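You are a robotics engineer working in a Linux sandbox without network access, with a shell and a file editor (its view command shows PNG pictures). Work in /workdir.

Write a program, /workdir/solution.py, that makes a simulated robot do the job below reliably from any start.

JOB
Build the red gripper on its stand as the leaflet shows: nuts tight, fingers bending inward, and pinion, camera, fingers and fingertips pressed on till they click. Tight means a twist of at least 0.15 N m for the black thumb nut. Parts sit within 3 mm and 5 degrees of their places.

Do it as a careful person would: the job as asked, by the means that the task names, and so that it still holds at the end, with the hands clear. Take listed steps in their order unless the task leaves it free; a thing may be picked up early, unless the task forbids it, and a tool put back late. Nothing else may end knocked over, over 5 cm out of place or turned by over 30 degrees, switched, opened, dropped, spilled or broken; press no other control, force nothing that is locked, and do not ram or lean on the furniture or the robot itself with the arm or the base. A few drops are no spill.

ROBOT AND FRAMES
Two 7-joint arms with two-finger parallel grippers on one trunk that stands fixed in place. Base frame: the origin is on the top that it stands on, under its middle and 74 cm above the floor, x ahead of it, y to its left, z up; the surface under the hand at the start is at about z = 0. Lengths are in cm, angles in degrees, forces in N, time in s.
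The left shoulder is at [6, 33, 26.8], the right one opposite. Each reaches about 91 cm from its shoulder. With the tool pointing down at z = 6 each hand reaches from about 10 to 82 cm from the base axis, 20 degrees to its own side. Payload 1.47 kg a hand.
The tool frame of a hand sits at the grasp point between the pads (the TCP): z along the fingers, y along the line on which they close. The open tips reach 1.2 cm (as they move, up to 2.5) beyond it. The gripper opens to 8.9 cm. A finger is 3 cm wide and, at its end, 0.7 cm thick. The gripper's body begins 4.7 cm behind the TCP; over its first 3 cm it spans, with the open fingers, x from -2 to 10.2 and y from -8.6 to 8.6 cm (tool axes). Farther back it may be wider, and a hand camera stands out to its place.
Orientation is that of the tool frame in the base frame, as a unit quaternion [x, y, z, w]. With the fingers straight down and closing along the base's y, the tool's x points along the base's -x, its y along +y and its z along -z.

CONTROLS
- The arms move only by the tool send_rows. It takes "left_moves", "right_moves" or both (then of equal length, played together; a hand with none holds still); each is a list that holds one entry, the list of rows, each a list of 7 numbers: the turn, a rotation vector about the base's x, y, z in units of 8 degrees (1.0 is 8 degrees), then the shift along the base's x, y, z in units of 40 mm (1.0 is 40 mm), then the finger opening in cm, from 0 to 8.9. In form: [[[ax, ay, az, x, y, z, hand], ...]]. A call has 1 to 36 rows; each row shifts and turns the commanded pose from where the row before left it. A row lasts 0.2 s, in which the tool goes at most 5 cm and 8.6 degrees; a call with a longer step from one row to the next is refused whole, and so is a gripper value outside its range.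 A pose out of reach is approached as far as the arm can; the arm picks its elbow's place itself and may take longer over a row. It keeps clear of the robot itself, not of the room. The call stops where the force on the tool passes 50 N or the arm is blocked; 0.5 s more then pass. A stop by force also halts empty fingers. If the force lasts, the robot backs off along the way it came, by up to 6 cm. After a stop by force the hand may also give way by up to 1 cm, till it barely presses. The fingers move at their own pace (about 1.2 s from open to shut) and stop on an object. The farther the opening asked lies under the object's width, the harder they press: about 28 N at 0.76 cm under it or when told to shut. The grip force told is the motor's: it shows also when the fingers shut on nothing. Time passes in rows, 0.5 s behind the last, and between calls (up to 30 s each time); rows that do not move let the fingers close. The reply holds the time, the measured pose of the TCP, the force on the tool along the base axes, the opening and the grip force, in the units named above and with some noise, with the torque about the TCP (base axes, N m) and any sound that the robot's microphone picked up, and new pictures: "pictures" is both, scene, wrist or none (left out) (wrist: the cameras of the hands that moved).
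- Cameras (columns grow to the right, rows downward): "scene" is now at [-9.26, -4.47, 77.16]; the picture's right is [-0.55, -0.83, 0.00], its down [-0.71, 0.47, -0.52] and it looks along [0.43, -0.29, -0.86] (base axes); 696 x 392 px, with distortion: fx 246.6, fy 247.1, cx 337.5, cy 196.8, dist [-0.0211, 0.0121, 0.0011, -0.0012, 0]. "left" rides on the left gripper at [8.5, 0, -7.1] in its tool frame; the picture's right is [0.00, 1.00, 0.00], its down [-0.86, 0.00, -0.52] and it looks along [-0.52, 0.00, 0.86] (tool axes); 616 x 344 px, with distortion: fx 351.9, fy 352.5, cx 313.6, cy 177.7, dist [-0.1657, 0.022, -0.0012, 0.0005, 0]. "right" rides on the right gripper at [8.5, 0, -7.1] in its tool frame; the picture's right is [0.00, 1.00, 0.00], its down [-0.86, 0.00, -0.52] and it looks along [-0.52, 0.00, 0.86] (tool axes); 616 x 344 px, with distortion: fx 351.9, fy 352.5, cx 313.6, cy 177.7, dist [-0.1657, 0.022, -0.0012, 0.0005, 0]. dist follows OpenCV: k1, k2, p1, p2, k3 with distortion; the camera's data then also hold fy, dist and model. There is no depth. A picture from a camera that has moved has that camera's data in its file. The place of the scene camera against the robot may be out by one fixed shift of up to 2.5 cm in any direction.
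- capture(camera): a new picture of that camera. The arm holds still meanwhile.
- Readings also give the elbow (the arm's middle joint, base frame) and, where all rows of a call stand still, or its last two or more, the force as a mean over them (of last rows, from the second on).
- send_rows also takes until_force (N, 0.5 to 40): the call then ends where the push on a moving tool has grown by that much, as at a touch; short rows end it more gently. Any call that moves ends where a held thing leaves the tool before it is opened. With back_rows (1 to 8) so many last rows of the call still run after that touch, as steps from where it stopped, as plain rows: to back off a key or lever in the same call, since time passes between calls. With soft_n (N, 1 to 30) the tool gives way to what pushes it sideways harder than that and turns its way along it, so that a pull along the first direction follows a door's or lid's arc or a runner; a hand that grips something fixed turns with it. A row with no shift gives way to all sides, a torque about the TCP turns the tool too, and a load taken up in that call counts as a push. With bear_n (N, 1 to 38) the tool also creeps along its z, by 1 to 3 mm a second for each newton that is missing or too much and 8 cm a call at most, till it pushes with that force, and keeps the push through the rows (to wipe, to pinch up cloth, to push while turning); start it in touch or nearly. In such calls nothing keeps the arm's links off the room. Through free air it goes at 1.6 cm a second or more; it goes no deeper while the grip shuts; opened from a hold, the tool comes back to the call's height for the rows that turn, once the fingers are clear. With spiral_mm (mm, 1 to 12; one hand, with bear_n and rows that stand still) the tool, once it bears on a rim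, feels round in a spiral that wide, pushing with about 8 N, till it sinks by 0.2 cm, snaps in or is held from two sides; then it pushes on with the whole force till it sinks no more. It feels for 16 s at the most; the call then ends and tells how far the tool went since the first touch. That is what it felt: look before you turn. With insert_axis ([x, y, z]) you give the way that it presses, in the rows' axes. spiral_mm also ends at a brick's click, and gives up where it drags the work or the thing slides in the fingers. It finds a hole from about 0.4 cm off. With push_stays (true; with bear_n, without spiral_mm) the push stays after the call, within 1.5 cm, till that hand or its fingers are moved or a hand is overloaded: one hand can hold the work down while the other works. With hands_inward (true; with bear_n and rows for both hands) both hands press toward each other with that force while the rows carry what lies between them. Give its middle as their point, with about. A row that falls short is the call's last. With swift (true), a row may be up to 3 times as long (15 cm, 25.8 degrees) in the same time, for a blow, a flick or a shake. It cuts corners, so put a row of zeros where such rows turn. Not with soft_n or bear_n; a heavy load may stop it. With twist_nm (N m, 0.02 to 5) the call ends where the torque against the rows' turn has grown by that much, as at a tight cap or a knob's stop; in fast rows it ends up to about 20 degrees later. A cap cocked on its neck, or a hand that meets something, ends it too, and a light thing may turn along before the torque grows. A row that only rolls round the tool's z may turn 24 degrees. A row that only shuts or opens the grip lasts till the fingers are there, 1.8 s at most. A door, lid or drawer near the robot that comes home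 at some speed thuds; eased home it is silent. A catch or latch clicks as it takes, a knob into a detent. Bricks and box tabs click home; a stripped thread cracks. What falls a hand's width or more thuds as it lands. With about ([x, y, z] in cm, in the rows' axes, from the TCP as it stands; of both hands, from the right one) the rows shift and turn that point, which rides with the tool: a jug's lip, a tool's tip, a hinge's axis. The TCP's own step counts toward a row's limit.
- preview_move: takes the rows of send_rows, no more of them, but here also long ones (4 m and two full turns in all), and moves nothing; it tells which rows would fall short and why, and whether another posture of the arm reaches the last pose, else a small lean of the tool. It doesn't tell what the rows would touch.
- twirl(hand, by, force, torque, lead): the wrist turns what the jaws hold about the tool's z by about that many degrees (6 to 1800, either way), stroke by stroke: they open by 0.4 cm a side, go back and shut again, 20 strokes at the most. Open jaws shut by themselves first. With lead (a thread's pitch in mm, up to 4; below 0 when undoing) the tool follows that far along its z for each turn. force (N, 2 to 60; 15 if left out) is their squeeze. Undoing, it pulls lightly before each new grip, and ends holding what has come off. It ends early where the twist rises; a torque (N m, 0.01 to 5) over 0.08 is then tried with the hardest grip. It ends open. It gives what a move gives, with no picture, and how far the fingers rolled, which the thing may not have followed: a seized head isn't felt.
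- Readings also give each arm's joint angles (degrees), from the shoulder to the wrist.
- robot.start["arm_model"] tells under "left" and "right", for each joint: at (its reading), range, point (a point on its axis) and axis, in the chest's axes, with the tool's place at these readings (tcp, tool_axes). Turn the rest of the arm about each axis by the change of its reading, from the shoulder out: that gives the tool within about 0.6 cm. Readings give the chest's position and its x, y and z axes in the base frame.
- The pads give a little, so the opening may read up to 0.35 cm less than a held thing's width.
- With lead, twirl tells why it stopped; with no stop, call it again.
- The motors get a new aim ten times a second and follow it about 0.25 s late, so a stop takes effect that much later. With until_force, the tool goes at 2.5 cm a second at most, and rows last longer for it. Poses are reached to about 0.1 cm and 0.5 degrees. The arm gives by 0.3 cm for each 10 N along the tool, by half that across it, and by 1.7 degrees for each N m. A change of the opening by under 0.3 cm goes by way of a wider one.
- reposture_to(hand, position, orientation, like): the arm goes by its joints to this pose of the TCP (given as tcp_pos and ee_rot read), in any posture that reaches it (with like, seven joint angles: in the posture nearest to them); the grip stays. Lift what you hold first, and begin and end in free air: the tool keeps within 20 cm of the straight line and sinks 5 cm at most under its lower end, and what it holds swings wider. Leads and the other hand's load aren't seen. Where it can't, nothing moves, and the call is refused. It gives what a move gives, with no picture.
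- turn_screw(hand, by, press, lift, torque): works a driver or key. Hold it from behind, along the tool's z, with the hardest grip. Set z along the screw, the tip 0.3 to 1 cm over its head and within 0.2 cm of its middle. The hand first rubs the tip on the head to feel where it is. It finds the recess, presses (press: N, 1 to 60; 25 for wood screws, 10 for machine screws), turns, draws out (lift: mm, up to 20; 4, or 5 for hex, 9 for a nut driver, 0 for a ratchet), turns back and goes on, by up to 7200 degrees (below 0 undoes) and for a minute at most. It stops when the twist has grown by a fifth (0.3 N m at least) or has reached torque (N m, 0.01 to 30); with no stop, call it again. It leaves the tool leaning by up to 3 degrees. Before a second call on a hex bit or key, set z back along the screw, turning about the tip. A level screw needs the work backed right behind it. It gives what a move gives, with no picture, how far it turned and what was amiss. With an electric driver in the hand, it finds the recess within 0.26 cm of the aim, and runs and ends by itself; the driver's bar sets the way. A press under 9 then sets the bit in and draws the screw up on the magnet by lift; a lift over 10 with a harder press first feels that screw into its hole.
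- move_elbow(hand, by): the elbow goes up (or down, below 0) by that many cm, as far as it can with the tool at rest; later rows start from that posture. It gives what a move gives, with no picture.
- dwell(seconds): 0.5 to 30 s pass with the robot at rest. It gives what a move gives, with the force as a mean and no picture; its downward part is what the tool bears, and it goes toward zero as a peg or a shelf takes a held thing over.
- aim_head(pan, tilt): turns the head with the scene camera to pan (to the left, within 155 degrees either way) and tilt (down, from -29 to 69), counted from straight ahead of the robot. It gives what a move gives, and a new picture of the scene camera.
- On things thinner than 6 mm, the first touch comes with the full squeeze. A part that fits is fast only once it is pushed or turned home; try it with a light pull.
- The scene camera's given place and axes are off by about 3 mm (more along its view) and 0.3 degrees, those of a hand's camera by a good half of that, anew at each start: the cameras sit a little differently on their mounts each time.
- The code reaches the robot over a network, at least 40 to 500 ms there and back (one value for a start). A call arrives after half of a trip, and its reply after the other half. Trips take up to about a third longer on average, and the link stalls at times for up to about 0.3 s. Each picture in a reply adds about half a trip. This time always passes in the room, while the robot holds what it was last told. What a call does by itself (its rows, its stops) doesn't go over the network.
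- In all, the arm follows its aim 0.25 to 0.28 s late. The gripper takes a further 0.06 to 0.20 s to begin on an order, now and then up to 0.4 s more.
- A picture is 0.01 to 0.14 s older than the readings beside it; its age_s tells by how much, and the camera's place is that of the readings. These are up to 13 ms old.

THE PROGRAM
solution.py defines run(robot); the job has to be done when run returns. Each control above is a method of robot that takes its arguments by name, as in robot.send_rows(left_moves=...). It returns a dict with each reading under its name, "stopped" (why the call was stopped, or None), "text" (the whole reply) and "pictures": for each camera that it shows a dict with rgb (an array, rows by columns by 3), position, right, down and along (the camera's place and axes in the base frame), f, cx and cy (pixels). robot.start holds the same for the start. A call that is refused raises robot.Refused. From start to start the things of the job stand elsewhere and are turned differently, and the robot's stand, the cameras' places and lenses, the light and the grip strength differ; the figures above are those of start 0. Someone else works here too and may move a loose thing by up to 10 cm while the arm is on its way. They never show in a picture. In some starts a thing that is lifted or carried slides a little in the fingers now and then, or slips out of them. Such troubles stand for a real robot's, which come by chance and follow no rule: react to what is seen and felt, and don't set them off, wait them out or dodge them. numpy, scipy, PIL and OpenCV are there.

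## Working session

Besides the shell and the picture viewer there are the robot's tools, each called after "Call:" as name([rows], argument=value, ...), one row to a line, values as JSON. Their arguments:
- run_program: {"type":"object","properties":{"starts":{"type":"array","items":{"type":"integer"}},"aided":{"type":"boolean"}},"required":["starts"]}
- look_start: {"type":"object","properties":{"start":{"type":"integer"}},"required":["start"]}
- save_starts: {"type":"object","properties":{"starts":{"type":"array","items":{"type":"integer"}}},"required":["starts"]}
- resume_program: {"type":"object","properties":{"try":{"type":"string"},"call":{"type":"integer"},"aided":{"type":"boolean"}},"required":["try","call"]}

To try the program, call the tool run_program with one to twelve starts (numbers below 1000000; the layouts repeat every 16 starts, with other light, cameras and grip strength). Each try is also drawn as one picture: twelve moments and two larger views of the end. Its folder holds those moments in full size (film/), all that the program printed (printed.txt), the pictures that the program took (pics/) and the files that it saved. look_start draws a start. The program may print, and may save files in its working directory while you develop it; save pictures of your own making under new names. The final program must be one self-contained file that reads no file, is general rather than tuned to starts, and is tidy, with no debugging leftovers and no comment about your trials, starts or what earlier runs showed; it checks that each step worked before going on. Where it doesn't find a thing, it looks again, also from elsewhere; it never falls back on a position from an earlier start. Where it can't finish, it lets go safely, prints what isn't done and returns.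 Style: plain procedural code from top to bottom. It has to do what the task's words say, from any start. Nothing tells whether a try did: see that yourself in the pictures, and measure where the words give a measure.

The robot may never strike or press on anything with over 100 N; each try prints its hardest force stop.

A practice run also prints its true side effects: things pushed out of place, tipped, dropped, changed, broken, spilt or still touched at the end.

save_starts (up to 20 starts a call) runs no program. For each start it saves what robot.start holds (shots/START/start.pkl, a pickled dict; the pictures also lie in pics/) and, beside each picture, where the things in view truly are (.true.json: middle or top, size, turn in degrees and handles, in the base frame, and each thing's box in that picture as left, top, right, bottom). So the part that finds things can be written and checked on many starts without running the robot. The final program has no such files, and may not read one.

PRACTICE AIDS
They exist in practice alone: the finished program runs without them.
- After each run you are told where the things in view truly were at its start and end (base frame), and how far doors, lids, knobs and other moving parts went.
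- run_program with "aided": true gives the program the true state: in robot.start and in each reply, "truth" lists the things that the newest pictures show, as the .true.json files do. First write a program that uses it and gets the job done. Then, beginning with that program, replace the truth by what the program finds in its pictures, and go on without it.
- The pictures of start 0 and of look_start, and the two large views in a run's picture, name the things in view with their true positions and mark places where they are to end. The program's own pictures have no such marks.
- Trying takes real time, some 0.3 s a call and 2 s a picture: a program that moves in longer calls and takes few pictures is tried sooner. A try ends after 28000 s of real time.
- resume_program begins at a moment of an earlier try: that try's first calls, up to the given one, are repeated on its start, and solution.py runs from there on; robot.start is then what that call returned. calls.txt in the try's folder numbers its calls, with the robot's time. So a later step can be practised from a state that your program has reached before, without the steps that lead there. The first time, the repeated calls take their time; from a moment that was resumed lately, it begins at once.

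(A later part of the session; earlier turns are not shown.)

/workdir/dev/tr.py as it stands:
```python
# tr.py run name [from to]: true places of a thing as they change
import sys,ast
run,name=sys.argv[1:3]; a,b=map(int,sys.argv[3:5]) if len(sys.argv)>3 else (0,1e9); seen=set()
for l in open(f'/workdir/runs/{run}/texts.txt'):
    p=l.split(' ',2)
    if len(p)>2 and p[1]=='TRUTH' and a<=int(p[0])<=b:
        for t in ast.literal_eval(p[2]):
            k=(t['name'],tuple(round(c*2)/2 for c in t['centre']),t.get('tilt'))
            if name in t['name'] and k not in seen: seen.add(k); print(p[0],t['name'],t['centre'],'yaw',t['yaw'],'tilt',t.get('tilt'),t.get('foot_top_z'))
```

```bash
cd /workdir && cat src/60_grasp.py src/62_search.py src/90_run.py
```

```text
# ---------------------------------------------------------------- choosing a grip and a stance

# The pinches of each part: the axis along which the fingers close, the width, the patch that they touch (the x and y of
# its middle, half its length, its bottom and top) and a cost. Those that cost 5 or more serve only to move a part about.
PINCHES = {
    "driver": [(0, 1.16, 0, 0, 1.68, 1.85, 3.16, 0), (1, 3.36, 0, 0, 0.58, 1.85, 3.16, 2)],
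    "servo": [(1, 2.16, 0, 0, 1.98, 1.85, 3.36, 0), (0, 3.96, 0, 0, 1.08, 1.85, 3.36, 2)],
    "sleeve": [(1, 1.38, 0, 0, 0, 0.5, 2.19, 0)],
    "deck": [(1, 5.0, 0, 0, 1.5, 0.2, 1.56, 0), (1, 7.8, 6.15, 0, 0.45, 0.15, 0.6, 7), (1, 7.8, -6.15, 0, 0.45, 0.15, 0.6, 7)],
    "pinion": [(1, 2.0, 0, 0, 0, 0.28, 0.86, 0)],
    "slider": [(1, 1.18, 0, 0, 0.59, 1.15, 3.02, 0), (0, 1.18, 0, 0, 0.59, 1.15, 3.02, 3),
               (1, 2.9, 0, -0.65, 0.9, 0.15, 0.86, 5), (1, 1.14, 3.5, -1.53, 1.0, 0.15, 0.86, 6)],
    "cover": [(1, 5.0, 0, 0, 1.5, 0.15, 0.79, 0), (1, 7.8, 6.15, 0, 0.45, 0.15, 0.79, 7), (1, 7.8, -6.15, 0, 0.45, 0.15, 0.79, 7)],
    "nut": [(1, 2.0, 0, 0, 0, 0.8, 1.96, 0)],
    "camera": [(1, 2.14, 0, 0, 0, 0.4, 1.32, 0)],
    "finger": [(1, 2.16, 0, 0, 1.08, 0.45, 1.77, 0), (1, 1.36, 1.11, 0, 0.39, 4.55, 5.7, 5), (0, 0.78, 1.11, 0, 0.68, 4.55, 5.7, 5)],
    "fingertip": [(0, 1.48, 0, 0, 1.03, 0.3, 1.98, 0), (1, 2.06, 0, 0, 0.74, 0.3, 1.98, 0)],
}
# The grips that are tried, first the plain ones and then all: leans, shifts along the pads, lifts, and the slack of the fingers.
TIERS = [((0, 15, -15), (0,), (0,), 1.0), ((0, 15, -15, 30, -30, -36, 45, 58), (0, 0.45, -0.45, 0.9, -0.9), (0, 0.7), 0.6)]


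def tilt_of(pose):
    return np.degrees(np.arccos(np.clip(pose[2, 2], -1, 1)))


def pad_floor(grips, width):
    """The height of the fingertips' lowest corner."""
    corners = np.array([[x, y, tip_reach(width), 1] for x in (-1.55, 1.55) for y in (-width / 2 - 0.7, width / 2 + 0.7)])
    return (grips[..., 2, :] @ corners.T).min(-1)


def grips_on(kind, pose, leans, shifts, lifts):
    """Tool poses that grip the part at this pose; those with the same key hold it alike."""
    own, grips = [obstacle(solid, pose) for solid in SHAPES[kind]["solids"]], []
    spinning = kind in ROUND and abs(pose[2, 2]) > 0.995
    for number, (axis, width, x, y, half, bottom, top, cost) in enumerate(PINCHES[kind]):
        closing = np.cross(pose[:3, 2], [0, 0, 1]) if kind in ROUND and not spinning else pose[:3, axis]
        if abs(closing[2]) > 0.12:
            continue
        patch = carry(pose, [[x + along * axis, y + along * (1 - axis), z]
                             for along in np.linspace(-half, half, 5) for z in np.linspace(bottom, top, 9)])
        floor, tip, found = max(0.15, patch[:, 2].min() * (pose[2, 2] > 0.99)), tip_reach(width), []
        for turn, lean, shift, lift in product((0,) if spinning else (0, 180), leans, shifts, lifts):
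            grip = (frame(*patch.mean(0), np.degrees(np.arctan2(-closing[0], closing[1])) + turn) @ DOWN
                    @ nudge(turn=(0, lean, 0)) @ frame(1.8 * np.sin(np.radians(lean)) + shift, 0, -tip))
            grip = raised(grip, max(floor, patch[:, 2].min() - 1.0) + lift - pad_floor(grip, width))
            inside = carry(inverse(grip), patch)
            bite = np.minimum(1.5 - np.abs(inside[:, 0]), tip - inside[:, 2]).max()
            if bite > 0.25:
                found.append(dict(pose=grip, width=width, point=carry(inverse(pose), patch.mean(0)),
                                  key=(number, 0 if kind in TWO_WAY and tilt_of(pose) < 8 and not x else turn, lean, shift, lift),
                                  cost=cost + abs(lean) / 6 + 1.5 * abs(shift) + lift + 0.5 / bite))
        if found:
            free = gaps(placed_balls(np.array([grip["pose"] for grip in found]), hand_balls(width + 0.4)), own) > 0.05
            grips += [grip for grip, clear in zip(found, free) if clear]
    spins = [frame(*pose[:2, 3], 0, yaw) @ frame(*-pose[:2, 3]) for yaw in range(0, 360, 15 if spinning else 360)]
    return [dict(grip, pose=spin @ grip["pose"]) for grip in grips for spin in spins]


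def face_pairs(kind, pose):
    """Each pair of parallel faces on a part: a frame between them with y across, the width, and points of their common patch."""
    for solid, axis in product(SHAPES[kind]["solids"], (0, 2) if kind in ROUND else (0, 1, 2)):
        low, high = solid.min((0, 1)), solid.max((0, 1))
        across, width = np.eye(3)[axis], (high - low)[axis]
        points = np.array(list(product(*np.linspace(low, high, 15)[1:-1].T))) * (1 - across) + across * (low + high) / 2
        points = np.unique(points[np.maximum(*[depth_in([faces(solid)], points + side * width * across) for side in (0.5, -0.5)]) < 0.01], axis=0)
        for spin in range(0, 180, 30) if kind in ROUND and not axis else (0,):
            if 0.55 < width < 8 and len(points) > 8 and np.ptp(points, axis=0).max() > 0.5:
                middle = nudge(points.mean(0), [(0, 0, 90), (0, 0, 0), (90, 0, 0)][axis])
                yield pose @ frame(yaw=spin) @ middle, width, carry(inverse(middle), points)


def free_grips(w, thing):
    """Tool poses that grip a part however it lies, with room for the fingers to go in and for the hand to go straight up."""
    kind, back, grips = thing["kind"], inverse(thing["pose"]), []
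    for middle, width, patch in face_pairs(kind, thing["pose"]):
        found, tip = [], tip_reach(width)
        for roll, turn in product(range(0, 360, 15), (0, 180)):
            turned = nudge(turn=(0, roll, 0)) @ frame(yaw=turn)
            points, lean = carry(inverse(turned), patch), 180 - tilt_of(middle @ turned)
            for share, bite in product((0, 0.5, -0.5, 1, -1), (0.4, 0.8, 1.3)) if lean < 64 else ():
                shift = share * (np.abs(points[:, 0]).max() + 0.5)
                depths = points[np.abs(points[:, 0] - shift) < 1.3, 2]
                if len(depths) and bite < np.ptp(depths) + 0.5:
                    pose = middle @ turned @ frame(shift, 0, depths.min() + bite - tip)
                    lever = norm((carry(pose, [0, 0, tip - bite]) - middle_of(kind, thing["pose"]))[:2])
                    found.append(dict(pose=pose, width=width, point=carry(back, middle[:3, 3]), key=(len(grips), len(found)),
                                      cost=3 + lean / 8 + 1 / bite + 2 * abs(share) + 0.5 * lever))
        poses = np.array([grip["pose"] for grip in found]).reshape(-1, 4, 4)
        balls, free = hand_balls(width + 0.5), np.ones(len(poses), bool)
        for distance in (0, 0.6, 1.3, 2.5, 5) if found else ():
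            free &= gaps(placed_balls(backed(poses, distance, 0), balls), thing["obstacles"]) > 0.05
            placed = placed_balls(raised(poses, distance), balls)
            free &= (gaps(placed, surroundings(w, thing)) > 0.08) & ((placed[..., 2] - placed[..., 3]).min(1) > 0.1)
        grips += [grip for grip, clear in zip(found, free) if clear]
    return sorted(grips, key=lambda grip: grip["cost"])[:800]


def backed(poses, distance, plumb):
    """The tool drawn back from these poses: straight up as far as plumb, and then along its own axis."""
    up = min(distance, plumb)
    return raised(poses, up) @ frame(z=up - distance)


def stances(w, hand, grips, skip=None, rise=7.0, slack=1.0, plumb=np.inf):
    """The ways in which this arm can come down to these grips, the easiest first."""
    obstacles, found = surroundings(w, skip), []
    grips = [grip for grip in grips if norm(carry(grip["pose"], [0, 0, -28])[:2] - SHOULDERS[hand]) < 74]
    for width in {grip["width"] for grip in grips}:
        chosen, balls = [grip for grip in grips if grip["width"] == width], hand_balls(width + slack)
        poses = np.array([grip["pose"] for grip in chosen])
        room_behind = lambda poses, distance: room_for_hand(w, hand, backed(poses, distance, plumb), balls, obstacles)
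        room = room_behind(poses, 0)
        for distance in (0.9, 1.8, 3, 5, rise):
            if distance <= rise and (room > 0.08).any():
                room[room > 0.08] = np.minimum(room[room > 0.08], room_behind(poses[room > 0.08], distance))
        live = np.flatnonzero(room > 0.08)
        if not len(live):
            continue
        rises, lofty = rise + np.array([0, 2, 4, 7, 11]), np.zeros((5, len(poses)))
        lofty[:, live] = np.minimum.accumulate([room_behind(poses[live], distance) > 0.08 for distance in rises])
        lofty[:, live] *= np.minimum([room_behind(poses[live], distance) for distance in rises], 2.0)
        rises = rises[(lofty - 0.03 * rises[:, None]).argmax(0)]
        tops = np.array([backed(pose, distance, plumb) for pose, distance in zip(poses, rises)])
        for style, penalty in STYLES:
            if not len(live):
                break
            low, low_spare = postures(w, hand, poses[live], style)
            high, high_spare = postures(w, hand, tops[live], seed=low)
            spare = np.minimum(low_spare, high_spare)
            clear = np.minimum(room_for_arm(w, hand, low, obstacles), room_for_arm(w, hand, high, obstacles))
            good = (spare > 3) & (clear > 0.8)
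            for k, index in zip(np.flatnonzero(good), live[good]):
                cost = (chosen[index]["cost"] + penalty + 1 / (room[index] + 0.1) + 12 / spare[k] + 1 / clear[k]
                        + 2 * (2 - lofty[:, index].max()) + max(0, low[k, 0] - 50) / 8
                        + 1.5 * max(0, 25 - norm(carry(poses[index], [0, 0, -25])[:2] - SHOULDERS[OTHER[hand]])))
                found.append(dict(chosen[index], hand=hand, cost=cost, room=room[index], slack=slack, angles=low[k],
                                  rise=rises[index], plumb=plumb, top=tops[index], top_angles=high[k]))
            live = live[~good]
    return sorted(found, key=lambda stance: stance["cost"] + effort(w, stance))


def effort(w, stance):
    """The cost of getting to a stance; high where the arm has failed at a posture like it."""
    hand, angles = stance["hand"], stance["top_angles"]
    misses = [np.abs(angles - failed) for other, failed in w.shunned if other == hand]
    failures = sum((miss[:6].max() < 15) + (miss.max() < 25) for miss in misses)
    return np.abs((angles - joints(w, hand)) * [1, 1, 1, 1, 1, 1, 0.4]).max() / 100 + (hand != w.busy) + 4 * failures


def mounting_costs(w, step, tier):
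    """For each hand and way of holding the part, how hard it is to put it in."""
    if tier not in step["costs"]:
        leans, shifts, lifts, slack = TIERS[tier]
        centred = step["kind"] == "nut"
        grips = grips_on(step["kind"], goal_of(step), (0,) if centred else leans[:3], (0,) if centred else shifts, lifts)
        grips, costs = [grip for grip in grips if PINCHES[step["kind"]][grip["key"][0]][-1] < 5], {}
        for hand in OTHER:
            for stance in stances(w, hand, grips, rise=step["depth"] + 3, slack=0.7):
                costs[hand, stance["key"]] = min(stance["cost"], costs.get((hand, stance["key"]), 99))
        step["costs"][tier] = costs
    return step["costs"][tier]


def period_of(kind):
    """The turn about its own axis after which a part looks the same again."""
    return 1e-6 if kind in ROUND else 180 if kind in TWO_WAY else 360


def symmetries(kind):
    spins = [frame(yaw=yaw) for yaw in range(0, 360, 15 if kind in ROUND else 180 if kind in TWO_WAY else 360)]
    flip = frame(z=SHAPES[kind]["corners"][:, 2].max()) @ DOWN
    return spins + [spin @ flip for spin in spins if kind in REVERSIBLE]


def releases(kind):
    """Poses in which a part can be let go on the bench, level or so that it tips a little; the number of the resting pose
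    that each ends in, and a cost that grows with the tilt that remains."""
    found = []
    for number, rest in enumerate(RESTS[kind]):
        corners, middle = carry(rest, SHAPES[kind]["corners"]), carry(rest, weight_centre(kind))
        base, hull = corners[corners[:, 2] < 0.03], faces(corners)
        for tip, yaw in [(0, 0), *product((10, 18, 26, 36, 48), range(0, 360, 15))]:
            way = frame(yaw=yaw)[:3, 0]
            foot = np.r_[middle[:2], 0.02] + 1.3 * middle[2] * np.tan(np.radians(tip)) * way
            if not tip or depth_in([hull], foot) < 0:
                edge = nudge(base[(base @ way).argmax()])
                tipped = edge @ nudge(turn=tip * np.cross([0, 0, 1], way)) @ inverse(edge)
                pose = raised(tipped, -carry(tipped, corners)[:, 2].min()) @ rest
                found += [(pose @ turn, number, tilt_of(rest) + (tip and 28 + 0.4 * tip)) for turn in symmetries(kind)]
    return [np.array(column) for column in zip(*found)]


RELEASES = {kind: releases(kind) for kind in PINCHES}


def setting(kind, in_hand, width, overhang=0.35):
    """The most upright way to put the held part on the bench: the part's resting pose, the tool's, and the cost; or None.

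    The fingertips may reach below the part by overhang."""
    poses, rests, costs = RELEASES[kind]
    grips = (poses.reshape(-1, 4) @ inverse(in_hand)).reshape(-1, 4, 4)
    (lean, roll, down), floors = grips[:, 2, :3].T, pad_floor(grips, width)
    possible = (down < -0.47) & (lean > -0.6) & (lean < 0.88) & (np.abs(roll) < 0.7) & (floors > -overhang)
    costs = costs + (np.abs(roll) > 0.15) * (10 + 25 * np.abs(roll))
    best = np.where(possible, costs + np.abs(roll) - np.minimum(floors, 0.1), np.inf).argmin()
    return (RESTS[kind][rests[best]], raised(grips[best], max(0, 0.1 - floors[best])), costs[best]) if possible[best] else None


def on_stand(w, thing):
    """Whether a dropped part lies on the stand or leans against it, so that it has to be lifted straight up."""
    corners = carry(thing["pose"], SHAPES[thing["kind"]]["corners"])
    return thing.get("perched") and (corners[:, 2].min() > 0.4 or depth_in([solid["planes"] for solid in w.stand["obstacles"]], corners).min() < 1)


def plan_pick(w, step, thing, near=None, skip=None):
    """The best stance in which to take this part, or None. It is direct if the part can be put in as it is then held;
    otherwise the part has to be set down elsewhere first, and more upright if it has tipped over."""
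    kind, pose, best, tilts, high = thing["kind"], thing["pose"], None, {}, on_stand(w, thing)
    rise = max(7, stack_top(w) + 1.5 - min(solid["low"][2] for solid in thing["obstacles"])) if high else 7
    close = lambda grip: near is None or (norm((grip["pose"] - near["pose"])[:3, 3]) < 2 and norm(turn_between(grip["pose"], near["pose"])) < 12)
    for tier, (leans, shifts, lifts, slack) in enumerate(TIERS):
        choices = [(grips_on(kind, pose, leans, shifts, lifts), np.inf if high else 0.9), (free_grips(w, thing) if thing.get("perched") and tier else [], 0)]
        costs = mounting_costs(w, step, tier)
        for stance in [stance for hand, (grips, plumb) in product([near["hand"]] if near else OTHER, choices)
                       for stance in stances(w, hand, filter(close, grips), skip or thing, rise, slack, plumb)]:
            key = stance["key"]
            if key not in tilts:
                way = setting(kind, inverse(stance["pose"]) @ pose, stance["width"])
                tilts[key] = way[2] if way else np.inf
            mounting = costs.get((stance["hand"], key), np.inf) if tilt_of(pose) < 8 else np.inf
            moving = min(costs.values(), default=20) + 7 + tilts[key] / 4 + 2 * step["moves"]
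            stance.update(direct=mounting < moving, tilt=tilts[key], total=stance["cost"] + effort(w, stance) + min(mounting, moving))
            if stance["total"] < (best["total"] if best else np.inf):
                best = stance
        if best and best["direct"] and best["total"] < 10:
            break
    return best


def pushes_on(w, thing):
    """Tool poses from which the side of the shut fingers can push this part to where it has more room, each with the shoves that do."""
    corners, obstacles, pushes = carry(thing["pose"], SHAPES[thing["kind"]]["corners"]), surroundings(w, thing), []
    middle, tip = middle_of(thing["kind"], thing["pose"]), tip_reach(0)
    for yaw in range(0, 360, 10):
        way = frame(yaw=yaw)[:3, 0]
        path = np.array([np.c_[corners + gone * way, np.zeros(len(corners))] for gone in range(9)])
        gap, spot = gaps(path, obstacles), middle + way * (((corners - middle) @ way).min() - 2)
        room = np.minimum(gap, column_room(path) - 2)[np.minimum.accumulate(gap) > min(0.3, gap[0] - 0.1)]
        shoves = [(length + 0.4) * way for length in sorted({room.argmax(), *range(room.argmax(), len(room), 2), len(room) - 1})]
        for turn, lean, inset in product((0, 180), (0, 45, -45, 52, -52), (0.55, 0.2)) if room.max() > room[0] + 0.8 else ():
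            pose = frame(*spot[:2], 0, yaw + turn) @ DOWN @ nudge(turn=(lean, 0, 0)) @ frame(z=inset - tip)
            pose = raised(pose, 0.17 + 0.7 * abs(pose[2, 1]) - carry(pose, [0, 0, tip])[2])
            pushes.append(dict(pose=pose, width=0, way=way, shoves=shoves, cost=-4 * room.max() - 10 * inset))
    return pushes


def plan_push(w, step, thing):
    """The stance and shove after which this part is easiest to take, or None."""
    pushes, plans = pushes_on(w, thing), []
    options = [stance for hand in OTHER for stance in stances(w, hand, pushes, thing, slack=0, plumb=0.9)]
    for stance in sorted(options, key=lambda stance: stance["cost"] + effort(w, stance)):
        for shove in stance["shoves"] if len(plans) < 10 and all(stance["way"] @ plan["way"] < 0.9 for plan in plans) else ():
            path = [nudge(share * shove) @ pose for share in np.linspace(0, 1, 5) for pose in (stance["pose"], stance["top"])]
            if room_for_hand(w, stance["hand"], path, hand_balls(0), surroundings(w, thing)).min() > 0.08:
                again = plan_pick(w, step, dict(kind=thing["kind"], pose=nudge(0.93 * shove) @ thing["pose"]), skip=thing)
                total = (again["total"] if again else 99) + 0.5 * norm(shove) + stance["cost"] / 4 + effort(w, stance)
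                plans.append(dict(stance, shove=shove, total=total))
    return min(plans, key=lambda plan: plan["total"], default=None)


def goal_of(step):
    """Where the part belongs; a slider midway between its rail and the pinion."""
    base = step["base"]["pose"]
    aside = carry(inverse(base), step["beside"]["pose"][:3, 3])[1] / 2 if "beside" in step else 0
    return base @ frame(y=aside) @ step["offset"]


def place_of(step):
    """Where the leaflet has the part, counted from the stand alone."""
    return place_of(step["base"]) @ step["offset"] if "base" in step else step["pose"]


def leaflet_steps(stand):
    """The leaflet's steps: each part, what it goes onto and where, and how far it slides on."""
    def step(kind, base, offset, depth, **more):
        slack = 0.8 if kind == "nut" else 0.55 * depth if kind in CLICKING else 0.35
        return dict(kind=kind, base=base, offset=offset, depth=depth, slack=slack, costs={}, slides=0, moves=0, removals=0, **more)

    servo = step("servo", stand, frame(-1, 0, HOUSING_TOP - 1.4), 1.4)
    deck = step("deck", stand, frame(z=DECK_BOTTOM), STUD_TOP - DECK_BOTTOM)
    pinion = step("pinion", servo, frame(1, 0, DECK_FLOOR - HOUSING_TOP + 1.4), 0.8)
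    sliders = [step("slider", deck, frame(yaw=yaw) @ frame(-3.5, 0, DECK_FLOOR - DECK_BOTTOM), 1.0, beside=pinion) for yaw in (0, 180)]
    cover = step("cover", stand, frame(z=COVER_BOTTOM), 2.05)
    fingers = [step("finger", slider, frame(z=COVER_TOP + 0.14 - DECK_FLOOR), 1.14) for slider in sliders]
    return [step("driver", stand, frame(3.6, 0, HOUSING_TOP - 1.4), 1.4), servo,
            *[step("sleeve", stand, frame(x, y, HOUSING_TOP), STUD_TOP - HOUSING_TOP) for x, y in STUDS],
            deck, pinion, *sliders, cover,
            *[step("nut", stand, frame(x, y, COVER_TOP), STUD_TOP - COVER_TOP) for x, y in STUDS],
            step("camera", cover, frame(z=0.79), 0.64), *fingers,
            *[step("fingertip", finger, frame(1.11, 0, 4.37), 1.33) for finger in fingers]]
# ---------------------------------------------------------------- looking again

def candidates(w, kind):
    """The loose parts of this kind: first one that has been dropped, then the surest and nearest."""
    return sorted([thing for thing in loose_things(w) if thing["kind"] == kind and thing["score"] > 0.8],
                  key=lambda thing: 0.004 * apart(thing, w.stand) - thing["score"] - thing.get("perched", 0))


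def peer(w, spot, views, slant=12):
    """A picture of this spot from above, at about this slant and from another side than the views, or None."""
    solids, poses = [solid for thing in built_things(w) for solid in thing["obstacles"]], []
    column = np.array([[*spot[:2], z] for z in np.arange(max(1.0, spot[2]), 17, 0.5)])
    inside = np.flatnonzero(depth_in([solid["planes"] for solid in solids], column) < 0.4)
    target, walls = column[[inside.max(initial=-1) + 1]], [solid["planes"] for solid in w.fixed + solids]
    for distance, slope, yaw in product((23, 30), (0, 18, 36, 50), range(0, 360, 30)):
        eye = frame(*target[0], yaw) @ DOWN @ nudge(turn=(0, 31 - slope, 0)) @ nudge(-MOUNT[:3, 3]) @ MOUNT @ frame(z=-distance)
        if not hidden(walls, target, eye[:3, 3], 0.3)[0]:
            repeats = sum(norm(eye[:3, 3] - view["pose"][:3, 3]) < 8 + slant / 3 for view in views)
            poses.append(dict(pose=eye @ inverse(MOUNT), width=WIDE, cost=distance / 4 + abs(slope - slant) / 12 + 6 * repeats))
    options = [stance for hand in OTHER for stance in stances(w, hand, poses, rise=0, slack=0) if stance["room"] > 1.8]
    for stance in sorted(options, key=lambda stance: stance["cost"] + effort(w, stance))[:3]:
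        use_arm(w, stance["hand"])
        if w.grip[stance["hand"]] < WIDE and step_clear(w, stance["hand"], WIDE):
            set_grip(w, stance["hand"], WIDE)
        if travel(w, stance["hand"], stance["pose"], stance["angles"]):
            return look(w, stance["hand"])
    return None


def step_clear(w, hand, opening):
    """Whether the fingers can open this far where the hand is now."""
    return room_for_hand(w, hand, tool(w, hand), hand_balls(opening), surroundings(w))[0] > 0.3


def lose(w, thing):
    """Gives up the known place of a part that may have shifted, or that was taken for something else."""
    forget(w, thing)
    w.refuted.append(thing)
    w.hints.append((thing["kind"], middle_of(thing["kind"], thing["pose"])))
    w.missing.append(thing["kind"])
    w.looked = []


def inspect(w, step, thing):
    """Looks at a part that may have been dropped from all sides, to settle how it lies."""
    views = []
    for _ in range(4):
        views += filter(None, [peer(w, middle_of(thing["kind"], thing["pose"]), views, 46)])
    thing["inspected"] = True
    if len(views) > 1:
        pose, score = likeliest_pose(w, views, thing, goal_of(step))
        log("  inspected", thing["kind"], middle_of(thing["kind"], pose), pose[:3, 2], score, len(views))
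        if score < 0.5:
            return lose(w, thing)
        thing.update(pose=pose, score=1.3, merit=9, sharpness=12, perched=True)
        add_thing(w, thing)


def suspects(w, kind):
    """The places where a missing part of this kind may be, each with a rank: the lower, the likelier."""
    hints = [place for lost, place in w.hints[::-1] if lost == kind]
    spots = [(0.2 * age - 0.5, place) for age, place in enumerate(hints)]
    spots += [(rank + 0.7, place + frame(yaw=yaw)[:3, 0] * 9) for rank, place in spots for yaw in range(0, 360, 90)]
    spots += [(0.9 - thing["scores"].get(kind, 0) + 0.4 * (thing["sharpness"] > 14), thing["pose"][:3, 3])
              for thing in loose_things(w) if thing["scores"].get(kind, 0) > 0.5 and not among(thing, candidates(w, kind))]
    size = np.ptp(SHAPES[kind]["corners"], axis=0).max()
    spots += [(0.3 + abs(np.log(norm((lump["high"] - lump["low"])[:2]) / (1.4 * size + 2))) / 2,
               (lump["high"] + lump["low"]) / [2, 2, np.inf]) for lump in w.clutter]
    cells = bench_cells(w)
    unseen = morph(w.ground == 0, cv2.MORPH_OPEN, 3)[tuple(np.int32((cells[:, :2] - GRID[0, 0, :2]) * 2).T)]
    spots += [(0.5, cell) for cell in cells[unseen]]
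    remote = lambda place: min([norm((place - hint)[:2]) / 25 for hint in hints] or [norm(place[:2] - w.stand["pose"][:2, 3]) / 70])
    return [(rank + remote(place), place) for rank, place in spots if on_bench(w, place)]


def look_for(w, kind):
    """Looks for one more part of this kind, first in the likeliest places and then all over the bench."""
    known, views, guess = len(candidates(w, kind)), [], None
    w.tipped.add(kind)
    for view in check_stand(w, kind) if kind in w.dropped else ():
        notice(w, view)
    for _ in range(18):
        if len(candidates(w, kind)) > known:
            return True
        ranks = suspects(w, kind) + [(-1.7, guess)] * (guess is not None)
        ranks = [(rank + 0.8 * sum(norm((place - other)[:2]) < 4 for other in w.looked), place) for rank, place in ranks]
        if not ranks:
            break
        place = min(ranks, key=lambda pair: pair[0])[1]
        view = peer(w, place, views)
        w.looked.append(place)
        log("  peer", kind, place, view is not None)
        if view:
            views.append(view)
            notice(w, view)
            if kind in w.dropped and len(views) > 1 and len(candidates(w, kind)) <= known:
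                guess = find_astray(w, kind, views[-6:], [place for lost, place in w.hints if lost == kind])
    if len(candidates(w, kind)) > known:
        return True
    for view in sweep(w, 20, bench_cells(w), (0, 90, -90, 160), 4):
        notice(w, view)
        if len(candidates(w, kind)) > known:
            return True
    return False


# ---------------------------------------------------------------- the job

def new_world(robot):
    w = SimpleNamespace(robot=robot, read=dict(robot.start), arm_model=robot.start["arm_model"],
                        chest=np.array(robot.start["chest position"]), fixed=[obstacle(solid) for solid in trunk_solids()],
                        things=[], clutter=[], ground=np.zeros(GRID.shape[:2], np.int8), stripe=np.inf, stand=None,
                        held=None, busy=None, rest={}, calibrated=set(), correction={hand: np.eye(4) for hand in OTHER},
                        grip={hand: WIDE for hand in OTHER}, offsets={hand: [np.zeros(3)] for hand in OTHER}, heard="",
                        before=[], hints=[], looked=[], refuted=[], shunned=[], tipped=set(), dropped=set(), missing=[])
    w.aim = {hand: tool(w, hand) for hand in OTHER}
    return w


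def look_over_bench(w):
    find_bench(w)
    cells = bench_cells(w)
    w.clutter = [obstacle(box(-300, 300, w.bounds[1, 1] - 38, 400, 0, 27), w.bench)]
    views = list(sweep(w, 33, cells[carry(inverse(w.bench), cells)[:, 1] < w.bounds[1, 1] - 12]))
    learn_bench(w, views)
    find_leaflets(w, views)
    pose = find_stand(w, views)
    if pose is None:
        return False
    w.stand = add_thing(w, dict(kind="stand", pose=pose, built=True))
    for view in views:
        notice(w, view)
    return True


def build(w, steps):
    """Takes the leaflet's steps in their order, as far as they work."""
    for number, step in enumerate(steps):
        if not step.get("built"):
            checkpoint(w, steps, number)
            w.before, w.looked, w.shunned, w.heard = [], [], [], ""
            try:
                done = mount(w, step)
            except w.robot.Refused as refusal:
                print("The robot refused a move:", refusal)
                done = False
            if not done:
                return


def stand_back(w, steps):
    """Puts down what a hand may still hold and takes the arm away from the work."""
    if holding(w) and not set_down(w, next(step for step in steps if not step.get("built"))) and holding(w):
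        hand = w.held["hand"]
        glide(w, hand, raised(w.aim[hand], -w.aim[hand][2, 3]), until_force=5)
        set_grip(w, hand, w.held["opening"] + 1)
        glide(w, hand, raised(w.aim[hand], 10))
        w.held = None
    if w.busy:
        park(w, w.busy)


def report(steps):
    missing = [step["kind"] for step in steps if not step.get("built")]
    loose = [step["kind"] for step in steps if step.get("built") and not step.get("fast")]
    if missing:
        print("Not done: these parts are not on the stand:", ", ".join(missing))
    if loose:
        print("Not done: these parts may not be tight, clicked in or fully down:", ", ".join(loose))
    if not missing and not loose:
        print("The gripper is built.")


def run(robot):
    w = new_world(robot)
    if not look_over_bench(w):
        print("Not done: the gripper's stand wasn't found, so nothing was built.")
        return
    steps = leaflet_steps(w.stand)
    build(w, steps)
    stand_back(w, steps)
    report(steps)
```

```bash
cd /workdir && cat src/61_astray.py dev/devtail.py dev/exp_rest.py; python3 dev/tr.py 030_start121 finger 50 110
```

```text
# ---------------------------------------------------------------- finding a dropped part, however it lies

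def compare(view, earlier):
    """Notes in the view what has changed since an earlier picture from the same place."""
    now, (height, width) = view["tone"], view["tone"].shape[:2]
    points = on_level(dict(view, pose=view["told"]), np.dstack(np.meshgrid(np.arange(width), np.arange(height))), HOUSING_TOP)
    spots = project(dict(earlier, pose=earlier["told"]), points).reshape(height, width, 2)
    spots += cv2.phaseCorrelate(now.sum(2), sample(earlier["tone"], spots).sum(2), cv2.createHanningWindow((width, height), cv2.CV_32F))[0]
    then = sample(earlier["tone"], spots)
    then *= np.median(now / then, axis=(0, 1))
    excess = norm(np.maximum(0, np.maximum(now - cv2.dilate(then, np.ones((3, 3))), cv2.erode(then, np.ones((3, 3))) - now)))
    view["changed"] = morph(morph(cv2.GaussianBlur(excess, (0, 0), 1) > 0.45, cv2.MORPH_OPEN, 3), cv2.MORPH_CLOSE, 5)
    view["news"] = (now - then) * cv2.GaussianBlur(np.float32(grown(view["changed"], 5)), (0, 0), 1.5)[..., None]
    return view


def known_scene(w, view):
    """For each pixel: how far off the nearest known surface is, the number of its thing (-1: none), and if it counts."""
    (height, width), eye = view["tone"].shape[:2], view["pose"][:3, 3]
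    ground = on_level(view, np.dstack(np.meshgrid(np.arange(0.5, width, 2), np.arange(0.5, height, 2))), 0)
    reach, owner = norm(ground - eye), np.full(len(ground), -1)
    rays = (ground - eye) / reach[:, None]
    for number, thing in enumerate(w.things):
        for solid in thing["obstacles"]:
            near = np.flatnonzero(norm(np.cross(rays, (solid["low"] + solid["high"]) / 2 - eye)) < norm(solid["high"] - solid["low"]) / 2)
            slopes = rays[near] @ solid["planes"][:, :3].T + 1e-9
            cuts = -(solid["planes"] @ [*eye, 1]) / slopes
            first = np.where(slopes < 0, cuts, 0).max(1)
            hit = first < np.minimum(np.where(slopes > 0, cuts, 999).min(1), reach[near])
            reach[near[hit]], owner[near[hit]] = first[hit], number
    spread = lambda layer: layer.reshape(-1, (width + 1) // 2).repeat(2, 0).repeat(2, 1)[:height, :width]
    stripe = np.abs(carry(inverse(w.bench), ground)[:, 1] - w.stripe) < 1.2
    return spread(reach), spread(owner), spread(stripe), spread(open_bench(w, view, ground))


def weigh(w, view, kind):
    """Notes in the view which pixels may show the dropped part, and for each a vote for or against it."""
    light, blue, green = np.moveaxis(shades(view["rgb"], 0.8) - w.bench_shade[view["hand"]], -1, 0)
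    tints, (reach, owner, stripe, counts) = tints_of(light, blue, green), known_scene(w, view)
    tinted = lambda kind: np.any([tints[name] for name in TINTS[kind]], axis=0)
    bare = (np.abs(blue) < 0.11) & (np.abs(green) < 0.1) & (np.abs(light + 0.1) < 0.4) & (owner < 0)
    if "changed" in view:
        foreign, against = view["changed"] & ~bare, bare | ~view["changed"] & ~tinted(kind)
    else:
        known = bare | (np.abs(blue) < 0.07) & (np.abs(green) < 0.1) & (np.abs(light + 0.5) < 0.5) | stripe & tints["yellow"]
        for number, thing in enumerate(w.things):
            known |= grown(owner == number, 3) & (thing.get("built") or tinted(thing["kind"]))
        foreign, against = morph(tinted(kind) & ~known, cv2.MORPH_OPEN, 3), bare
    slope = norm(np.dstack(np.gradient(view.get("news", view["tone"]), axis=(0, 1))))
    votes = foreign * (0.5 + 0.5 * tinted(kind)) - against + 1.5 * grown(foreign, 2) * slope ** 2 / (slope ** 2 + 0.15)
    votes = np.pad(cv2.GaussianBlur(np.float32(votes * counts), (0, 0), 1.2)[1:-1, 1:-1], 1)
    return dict(view, foreign=foreign & counts, votes=np.dstack([votes, np.float32(reach)]))


def votes_for(views, points):
    total = -9.0 * (points[..., 2] < -0.15)
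    for view in views:
        vote, reach = np.moveaxis(sample(view["votes"], project(view, points)), -1, 0)
        total += vote * (norm(points - view["pose"][:3, 3]) < reach + 0.3)
    return total


def rough_poses(w, kind, views, places):
    """Poses near these places at which the part gets the most votes from the views, the best first."""
    dice = np.random.default_rng(0)
    spots = dice.choice(places, (400, 500)) * [1, 1, 0] + dice.uniform([-16, -16, 0], [16, 16, stack_top(w) + 3], (400, 500, 3))
    order = np.argsort(-votes_for(views, spots).ravel() * dice.uniform(0.7, 1, 200000))
    seeds, middle = spots.reshape(-1, 3)[order[:100 + len(SHAPES[kind]["points"]) // 2]], middle_of(kind, np.eye(4))
    points = dice.choice(SHAPES[kind]["points"], 80) - middle
    merit = lambda turns, shifts: votes_for(views, points @ turns.transpose(0, 2, 1) + shifts[:, None]).mean(1)
    turns = Rotation.from_quat(dice.normal(size=(12000, 4))).as_matrix()
    shifts = dice.choice(seeds, 12000) - 0.7 * np.einsum("nij,nj->ni", turns, dice.choice(points, 12000))
    merits = merit(turns, shifts)
    for size in np.geomspace(1, 0.1, 150):
        best = np.argsort(-merits)[:int(300 + 1200 * size ** 3)]
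        turns, shifts, merits = turns[best], shifts[best], merits[best]
        new_turns = Rotation.from_rotvec(dice.normal(size=shifts.shape) * 0.2 * size).as_matrix() @ turns
        new_shifts = shifts + dice.normal(size=shifts.shape) * size * (0.2 + 0.06 * norm(points).max())
        new_merits = merit(new_turns, new_shifts)
        better = new_merits > merits
        turns[better], shifts[better], merits[better] = new_turns[better], new_shifts[better], new_merits[better]
    kept = []
    for k in np.argsort(-merits):
        pose = nudge(shifts[k] - turns[k] @ middle)
        pose[:3, :3] = turns[k]
        if merits[k] > max(0.4, 0.6 * merits.max()) and len(kept) < 30 and not any(alike(kind, pose, other) for other in kept):
            kept.append(pose)
    return kept


def alike(kind, first, second):
    """Whether these two poses of the part look about the same."""
    offsets = inverse(first) @ second @ np.array(symmetries(kind))
    turned = np.trace(offsets[:, :3, :3], axis1=1, axis2=2).max() < 1 + 2 * np.cos(np.radians(20))
    return not turned and norm(middle_of(kind, first) - middle_of(kind, second)) < 0.8


def fit_freely(w, views, kind, pose, skip=None, tilt=15, reach=8):
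    """Fits a part's place, yaw and tilt to the views; each of them may be a little out."""
    middle, backs = nudge(middle_of(kind, pose)), [inverse(view["pose"]) for view in views]
    placed = lambda n: middle @ nudge(n[:3], n[3:6]) @ inverse(middle) @ pose
    blockers = [(SHAPES[thing["kind"]]["planes"], thing["pose"]) for thing in w.things
                if thing is not skip and norm(thing["pose"][:2, 3] - pose[:2, 3]) < 18]
    numbers, support = fit([(dict(view, tone=view.get("news", view["tone"])), SHAPES[kind], blockers) for view in views],
                           lambda n, k: nudge((*n[6 + 2 * k:8 + 2 * k], 0)) @ backs[k] @ placed(n), np.zeros(6 + 2 * len(views)),
                           [0.5, 0.5, 0.5, tilt, tilt, 15] + [0.03] * 2 * len(views), (reach, 0.75 * reach, 0.5 * reach, 3, 2, 1.5))
    return placed(numbers), support


def buried(w, kind, pose, skip=None):
    """The share of the part that would be inside other things or the bench."""
    points = carry(pose, SHAPES[kind]["points"])
    inside = depth_in([solid["planes"] for thing in w.things if thing is not skip for solid in thing["obstacles"]], points) < -0.15
    inside &= depth_in(POCKETS, carry(inverse(w.stand["pose"]), points)) > 0.15
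    return (inside | (points[:, 2] < -0.2)).mean()


def credit(w, views, kind, pose):
    """How well a pose of the part goes with the votes, the foreign pixels around it and the room that is there."""
    points, shown, around = carry(pose, SHAPES[kind]["points"]), 0, 1
    for view in views:
        outlines = [project(view, carry(pose, solid.reshape(-1, 3))) for solid in SHAPES[kind]["solids"]]
        cover = paint(np.zeros(view["foreign"].shape, np.uint8), 0, 1, outlines)
        shown, around = shown + (view["foreign"] & grown(cover, 1)).sum(), around + (view["foreign"] & grown(cover, 14)).sum()
    failures = sum(thing["kind"] == kind and apart(thing, dict(kind=kind, pose=pose)) < 2 for thing in w.refuted)
    return 0.1 * votes_for(views, points).mean() / len(views) + 0.4 * shown / around - 2 * buried(w, kind, pose) - 0.15 * failures


def steadied(w, view):
    """The view, shifted so that it shows the stand in its known place."""
    return dict(view, pose=inverse(stand_drift(w, view)) @ view["pose"])


def find_astray(w, kind, views, places):
    """Adds the dropped part to the loose things if the views bear out a pose for it; returns the likeliest place, if any."""
    views = [weigh(w, steadied(w, view), kind) for view in views]
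    fits = [fit_freely(w, views, kind, pose) for pose in rough_poses(w, kind, views, places)]
    if not fits:
        return None
    score, pose = max(((support + credit(w, views, kind, pose), pose) for pose, support in fits), key=lambda pair: pair[0])
    pose = min(pose @ np.array(symmetries(kind)), key=tilt_of)
    witnesses = sum(clear_sight(w, view, carry(pose, SHAPES[kind]["corners"])).mean() > 0.5 for view in views)
    log("  astray?", kind, middle_of(kind, pose), pose[:3, 2], score, credit(w, views, kind, pose), witnesses, len(fits))
    if (score > 0.7 and witnesses > 1) if "changed" in views[0] else (score > 0.9 and witnesses > 2):
        part = dict(kind=kind, pose=pose, score=1.3, scores={}, merit=9, sharpness=12, perched=True)
        w.things = [thing for thing in w.things if thing.get("built") or not lies_in(thing, part)]
        add_thing(w, part)
    return middle_of(kind, pose)


def check_stand(w, kind):
    """Takes the pictures of the stand over again, and looks for a dropped part in what has changed."""
    views = []
    for earlier in w.before:
        use_arm(w, earlier["hand"])
        view = look_from(w, earlier["stance"])
        if view:
            views.append(compare(view, earlier))
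    if len(views) > 1:
        find_astray(w, kind, views, [w.stand["pose"][:3, 3]])
    return views


def look_alikes(kind, pose):
    """The pose, and those others in which the part would fill about the same box."""
    middle, size, poses = nudge(SHAPES[kind]["points"].mean(0)), np.ptp(SHAPES[kind]["corners"], axis=0), [pose]
    for turn in Rotation.create_group("O"):
        other = pose @ middle @ nudge(turn=turn.as_rotvec(degrees=True)) @ inverse(middle)
        if np.abs(np.abs(turn.apply(size)) - size).max() < 0.3 and not any(alike(kind, other, known) for known in poses):
            poses.append(other)
    return poses


def settled(kind, pose):
    """The nearest pose in which the part would lie still on something level; on the bench, if that is near."""
    up = max((RESTS[kind] @ np.array(symmetries(kind))[:, None]).reshape(-1, 4, 4)[:, 2, :3], key=lambda up: up @ pose[2, :3])
    middle, turn = nudge(middle_of(kind, pose)), Rotation.align_vectors([[0, 0, 1]], [pose[:3, :3] @ up])[0]
    pose = middle @ nudge(turn=turn.as_rotvec(degrees=True)) @ inverse(middle) @ pose
    bottom = carry(pose, SHAPES[kind]["corners"])[:, 2].min()
    return raised(pose, -bottom * (bottom < 0.6))


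def end_marks(w, views, kind, pose):
    """Above 0 where the views show the marks of the part's ends as this pose has them, below 0 where they don't."""
    walls, found = [solid["planes"] for thing in built_things(w) for solid in thing["obstacles"]], 0
    for view, (normal, first, second, weights) in product(views, END_MARKS.get(kind, ())):
        points, eye = carry(pose, np.vstack([first, second])), view["pose"][:3, 3]
        if (eye - points[0]) @ pose[:3, :3] @ normal > 0.3 * norm(eye - points[0]) and not hidden(walls, points, eye, 0.2).any():
            shade = sample(view["shades"], project(view, points)) @ weights
            found += np.clip(np.quantile(shade[:len(first)], 0.25) - np.median(shade[len(first):]) - 0.4, -0.4, 0.6)
    return found


def likeliest_pose(w, views, thing, home):
    """How a dropped part lies, of all the ways that look alike and, if it is near there, its own place; and how sure that is."""
    kind, fits = thing["kind"], []
    views = [dict(steadied(w, view), shades=shades(view["rgb"], 0.6)) for view in views]
    start = max((fit_freely(w, views, kind, thing["pose"], thing, 1e-3, reach) for reach in (8, 14, 22)), key=lambda pair: pair[1])[0]
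    turn = yaw_of(start) - yaw_of(home)
    homes = [home @ frame(z=height, yaw=turn - wrap(turn, period_of(kind))) for height in (0, 0.6, 1.2)]
    for pose in look_alikes(kind, start) + homes * int(apart(thing, dict(kind=kind, pose=home)) < 1.5):
        free = fit_freely(w, views, kind, pose, thing)
        level = fit_freely(w, views, kind, settled(kind, free[0]), thing, 1e-3)
        fits += [free, (level[0], level[1] + 0.04 + 0.02 * (tilt_of(level[0]) < 1))]
    scores = [support + 0.08 * end_marks(w, views, kind, pose) - 2 * buried(w, kind, pose, thing) for pose, support in fits]
    log("  likeliest", kind, [(round(tilt_of(pose)), round(support, 2), round(score, 2)) for (pose, support), score in zip(fits, scores)])
    return min(fits[np.argmax(scores)][0] @ np.array(symmetries(kind)), key=tilt_of), max(scores)

import pickle, time, base64, zlib, traceback
np.set_printoptions(precision=3, suppress=True, linewidth=220)
_LOG = open('log.txt', 'w'); _W = [None]; _N = [0]; _ROLE = ['']; _T0 = [0]
def _fmt(a):
    if isinstance(a, (float, np.floating)): return f'{a:.3f}'
    if isinstance(a, (list, tuple)): return '(' + ' '.join(map(_fmt, a)) + ')'
    if isinstance(a, np.ndarray) and a.shape == (7,): return str(a.round().astype(int))
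    return str(a).replace('\n', ' | ')
def log(*a): print(f"{_W[0].read['time']:.0f} #{_N[0]}", *map(_fmt, a), file=_LOG, flush=True)
def extra(r): return [l for l in r['text'].split('\n') if not l.startswith(('time','left_','right_','chest','head pan'))], {a: b for a, b in r.items() if not a.startswith(('time','left_','right_','chest','head pan','text','pictures'))}
_order = order; _VIEWS = [open('views.pkl', 'wb')]; _look = look; _CALLS = open('texts.txt', 'w')
def order(w, name, **k):
    _W[0] = w; _N[0] += 1
    try: r = _order(w, name, **k)
    except w.robot.Refused as e:
        log('REFUSED', name, str(e)[:200]); _N[0] -= 1; raise
    if name != 'capture':
        print(_N[0], name, {a: b for a, b in k.items() if 'moves' not in a and a not in ('position', 'orientation', 'like')}, r['text'].replace('\n', ' | '), file=_CALLS, flush=True)
    if r.get('stopped') and 'until_force' not in k: log('STOP', name, r['stopped'])
    return r
def look(w, hand):
    v = _look(w, hand)
    pickle.dump(dict(n=_N[0], view={a: (cv2.imencode('.png', b)[1] if a == 'rgb' else b) for a, b in v.items() if a != 'tone'}, held=w.held, role=_ROLE[0],
                     things=[(t['kind'], t['pose'], t.get('built')) for t in w.things]), _VIEWS[0]); _VIEWS[0].flush()
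    if _VIEWS[0].tell() > 30e6: _VIEWS[0] = open(f'views{_N[0]}.pkl', 'wb')
    return v
def checkpoint(w, steps, number):
    robot = w.robot; del w.robot; read = w.read; w.read = {a: b for a, b in read.items() if a != 'pictures'}; over = w.overviews; w.overviews = []; w.before = []
    open(f'cp{number}_{_N[0]}.pkl', 'wb').write(zlib.compress(pickle.dumps((w, steps, _N[0], robot.start['pictures'] if False else None))))
    w.robot, w.read, w.overviews = robot, read, over
    log('=== STEP', number, steps[number]['kind'], 'cpu', time.process_time())
    _STEP[0] = number; _T0[0] = w.read['time']
    if number >= STOP_AT: raise SystemExit
_run = run
def run(robot):
    try:
        if RESUME:
            w, steps, _N[0], _ = pickle.loads(zlib.decompress(base64.b64decode(RESUME))); w.robot = robot; w.read.update(robot.start); _W[0] = w
            for s in steps: s['costs'] = {}
            for a, b in dict(refuted=[], looked=[], dropped=set(), missing=[], before=[]).items(): w.__dict__.setdefault(a, b)
            build(w, steps); stand_back(w, steps); report(steps)
        else: _run(robot)
    except SystemExit: pass
    except Exception: log(traceback.format_exc()); print(traceback.format_exc()[-600:])
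    log('END')
_STEP = [0]; _stand_views, _check_stand = stand_views, check_stand
def stand_views(w, hand):
    _ROLE[0] = 'before'
    try: return _stand_views(w, hand)
    finally: _ROLE[0] = ''
def check_stand(w, kind):
    _ROLE[0] = 'after'; robot = w.robot; del w.robot; keep = w.read, w.overviews, w.before
    w.read = {a: b for a, b in keep[0].items() if a != 'pictures'}; w.overviews = []; w.before = [{a: b for a, b in v.items() if a in ('told', 'hand')} for v in keep[2]]
    open(f'world_{_N[0]}_{kind}.pkl', 'wb').write(zlib.compress(pickle.dumps(w))); w.robot = robot; w.read, w.overviews, w.before = keep
    try: return _check_stand(w, kind)
    finally: _ROLE[0] = ''
# practice only: let go of parts on purpose, to exercise the recovery
DROP = 0; _PLAN = [None]; _DICE = [None]; _FIRST = [0]
def _drop(w, where):
    hand = w.held['hand']; g = w.grip[hand]; _PLAN[0] = None
    log('FORCED', where, w.held['kind'], tool(w, hand)[:3, 3])
    set_grip(w, hand, w.held['opening'] + 0.8); set_grip(w, hand, g)
_mount, _withdraw, _follow_leg, _bring, _line_up, _screw_on = mount, withdraw, follow_leg, bring, line_up, screw_on
def mount(w, step):
    if _DICE[0] is None:
        _DICE[0] = np.random.default_rng(int(abs(w.stand['pose'][:2, 3].sum()) * 1e6)); _FIRST[0] = _DICE[0].choice(FIRSTS)
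    _PLAN[0] = _DICE[0].choice(['lift', 'carry', 'stand', 'aside', 'low'], p=MIX) if _DICE[0].random() < DROP and _STEP[0] >= _FIRST[0] else None
    return _mount(w, step)
def withdraw(w, stance):
    _withdraw(w, stance)
    if w.held and _PLAN[0] == 'lift': _drop(w, 'lift')
def follow_leg(w, hand, start, end, pose, limit):
    if w.held and _PLAN[0] == 'carry':
        middle = start + (end - start) * _DICE[0].uniform(0.2, 0.9)
        _PLAN[0] = None
        if _follow_leg(w, hand, start, middle, None, limit): _drop(w, 'carry'); start = middle
    return _follow_leg(w, hand, start, end, pose, limit)
def bring(w, step):
    stance = _bring(w, step)
    if stance and w.held and _PLAN[0] == 'aside':
        hand = w.held['hand']; glide(w, hand, nudge((*_DICE[0].uniform(-2.5, 2.5, 2), 1), (0, 0, _DICE[0].uniform(-0, 0))) @ w.aim[hand])
    if stance and w.held and _PLAN[0] in ('stand', 'aside'): _drop(w, _PLAN[0])
    return stance
def line_up(w, step):
    seat = _line_up(w, step)
    if seat is not None and w.held and _PLAN[0] == 'low': _drop(w, 'low')
    return seat
def screw_on(w, hand): return True if DROP else _screw_on(w, hand)
_look2 = look
def look(w, hand):
    v = _look2(w, hand)
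    if w.read.get('truth') and w.dropped: print(_N[0], 'TRUTH', w.read['truth'], file=_CALLS, flush=True)
    if DROP and w.read['time'] - _T0[0] > 450 and _T0[0]: log('TOO LONG'); raise SystemExit
    return v
def build(w, steps):
    for s in steps: s.setdefault('pose', place_of(s))
    plans = {0: [(7, 90), (16, 115), (8, 125), (11, 180)], 1: [(8, 156), (15, 180), (7, 90), (16, 115)], 2: [(16, 115), (7, 90), (10, 'edge'), (8, 98)]}
    which = 0 if w.stand['pose'][1, 3] > 0 else 1 if w.stand['pose'][1, 3] > -33 else 2
    for number, tilt in plans[which]:
        step = steps[number]; kind = step['kind']; w.before = [None, None]; w.shunned = []
        target = RESTS[kind][2] if tilt == 'edge' else min(RESTS[kind], key=lambda r: abs(tilt_of(r) - tilt)); keep = RELEASES[kind]
        far = np.array([min(np.degrees(np.arccos(np.clip((r @ s)[2, :3] @ target[2, :3], -1, 1))) for s in symmetries(kind)) for r in RESTS[kind]])
        RELEASES[kind] = [keep[0], keep[1], keep[2] - np.array([tilt_of(r) for r in RESTS[kind]])[keep[1]] + 2 * far[keep[1]]]
        errand = dict(step, costs={0: {}, 1: {}}, moves=0); w.tipped.add(kind); w.dropped.add(kind)
        log('=== SPOIL', kind, tilt)
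        for _ in range(4):
            thing = candidates(w, kind)[0] if _ == 0 else min(candidates(w, kind), key=lambda t: apart(t, last))
            if tilt_of(thing['pose']) > 8: inspect(w, step, thing)
            if abs(tilt_of(thing['pose']) - tilt_of(target)) < 6: break
            stance = plan_pick(w, errand, thing); last = thing
            if stance and pick_up(w, errand, thing, stance) and set_down(w, errand): last = w.things[-1]
        RELEASES[kind] = keep; w.held = None
        thing = min(candidates(w, kind), key=lambda t: apart(t, last)); thing['score'] = 3
        log('=== MEND', kind, tilt_of(thing['pose']))
        ok = fetch(w, step); log('=== FETCHED', ok, step['moves'])
        if w.held: set_down(w, step); w.things[-1]['score'] = 0; look(w, w.busy)
    raise SystemExit
55 gripper finger [23.9, -64.0, 2.9] yaw 88.0 tilt 0 [0.0, 5.8]
55 rubber fingertip [18.8, -35.8, 1.0] yaw -101.0 tilt 0 [0.0, 2.0]
67 gripper finger [11.9, -60.2, 0.8] yaw -150.0 tilt 115 [-1.7, 3.3]
78 gripper finger [9.4, -61.4, 1.2] yaw -150.0 tilt 82 [-0.6, 3.0]
78 rubber fingertip [23.6, -72.9, 1.0] yaw -121.0 tilt 0 [0.0, 2.0]
88 gripper finger [55.9, -11.9, 9.8] yaw 91.0 tilt 0 [6.9, 12.7]
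92 gripper finger [56.0, -11.9, 2.9] yaw 91.0 tilt 0 [0.0, 5.8]
```

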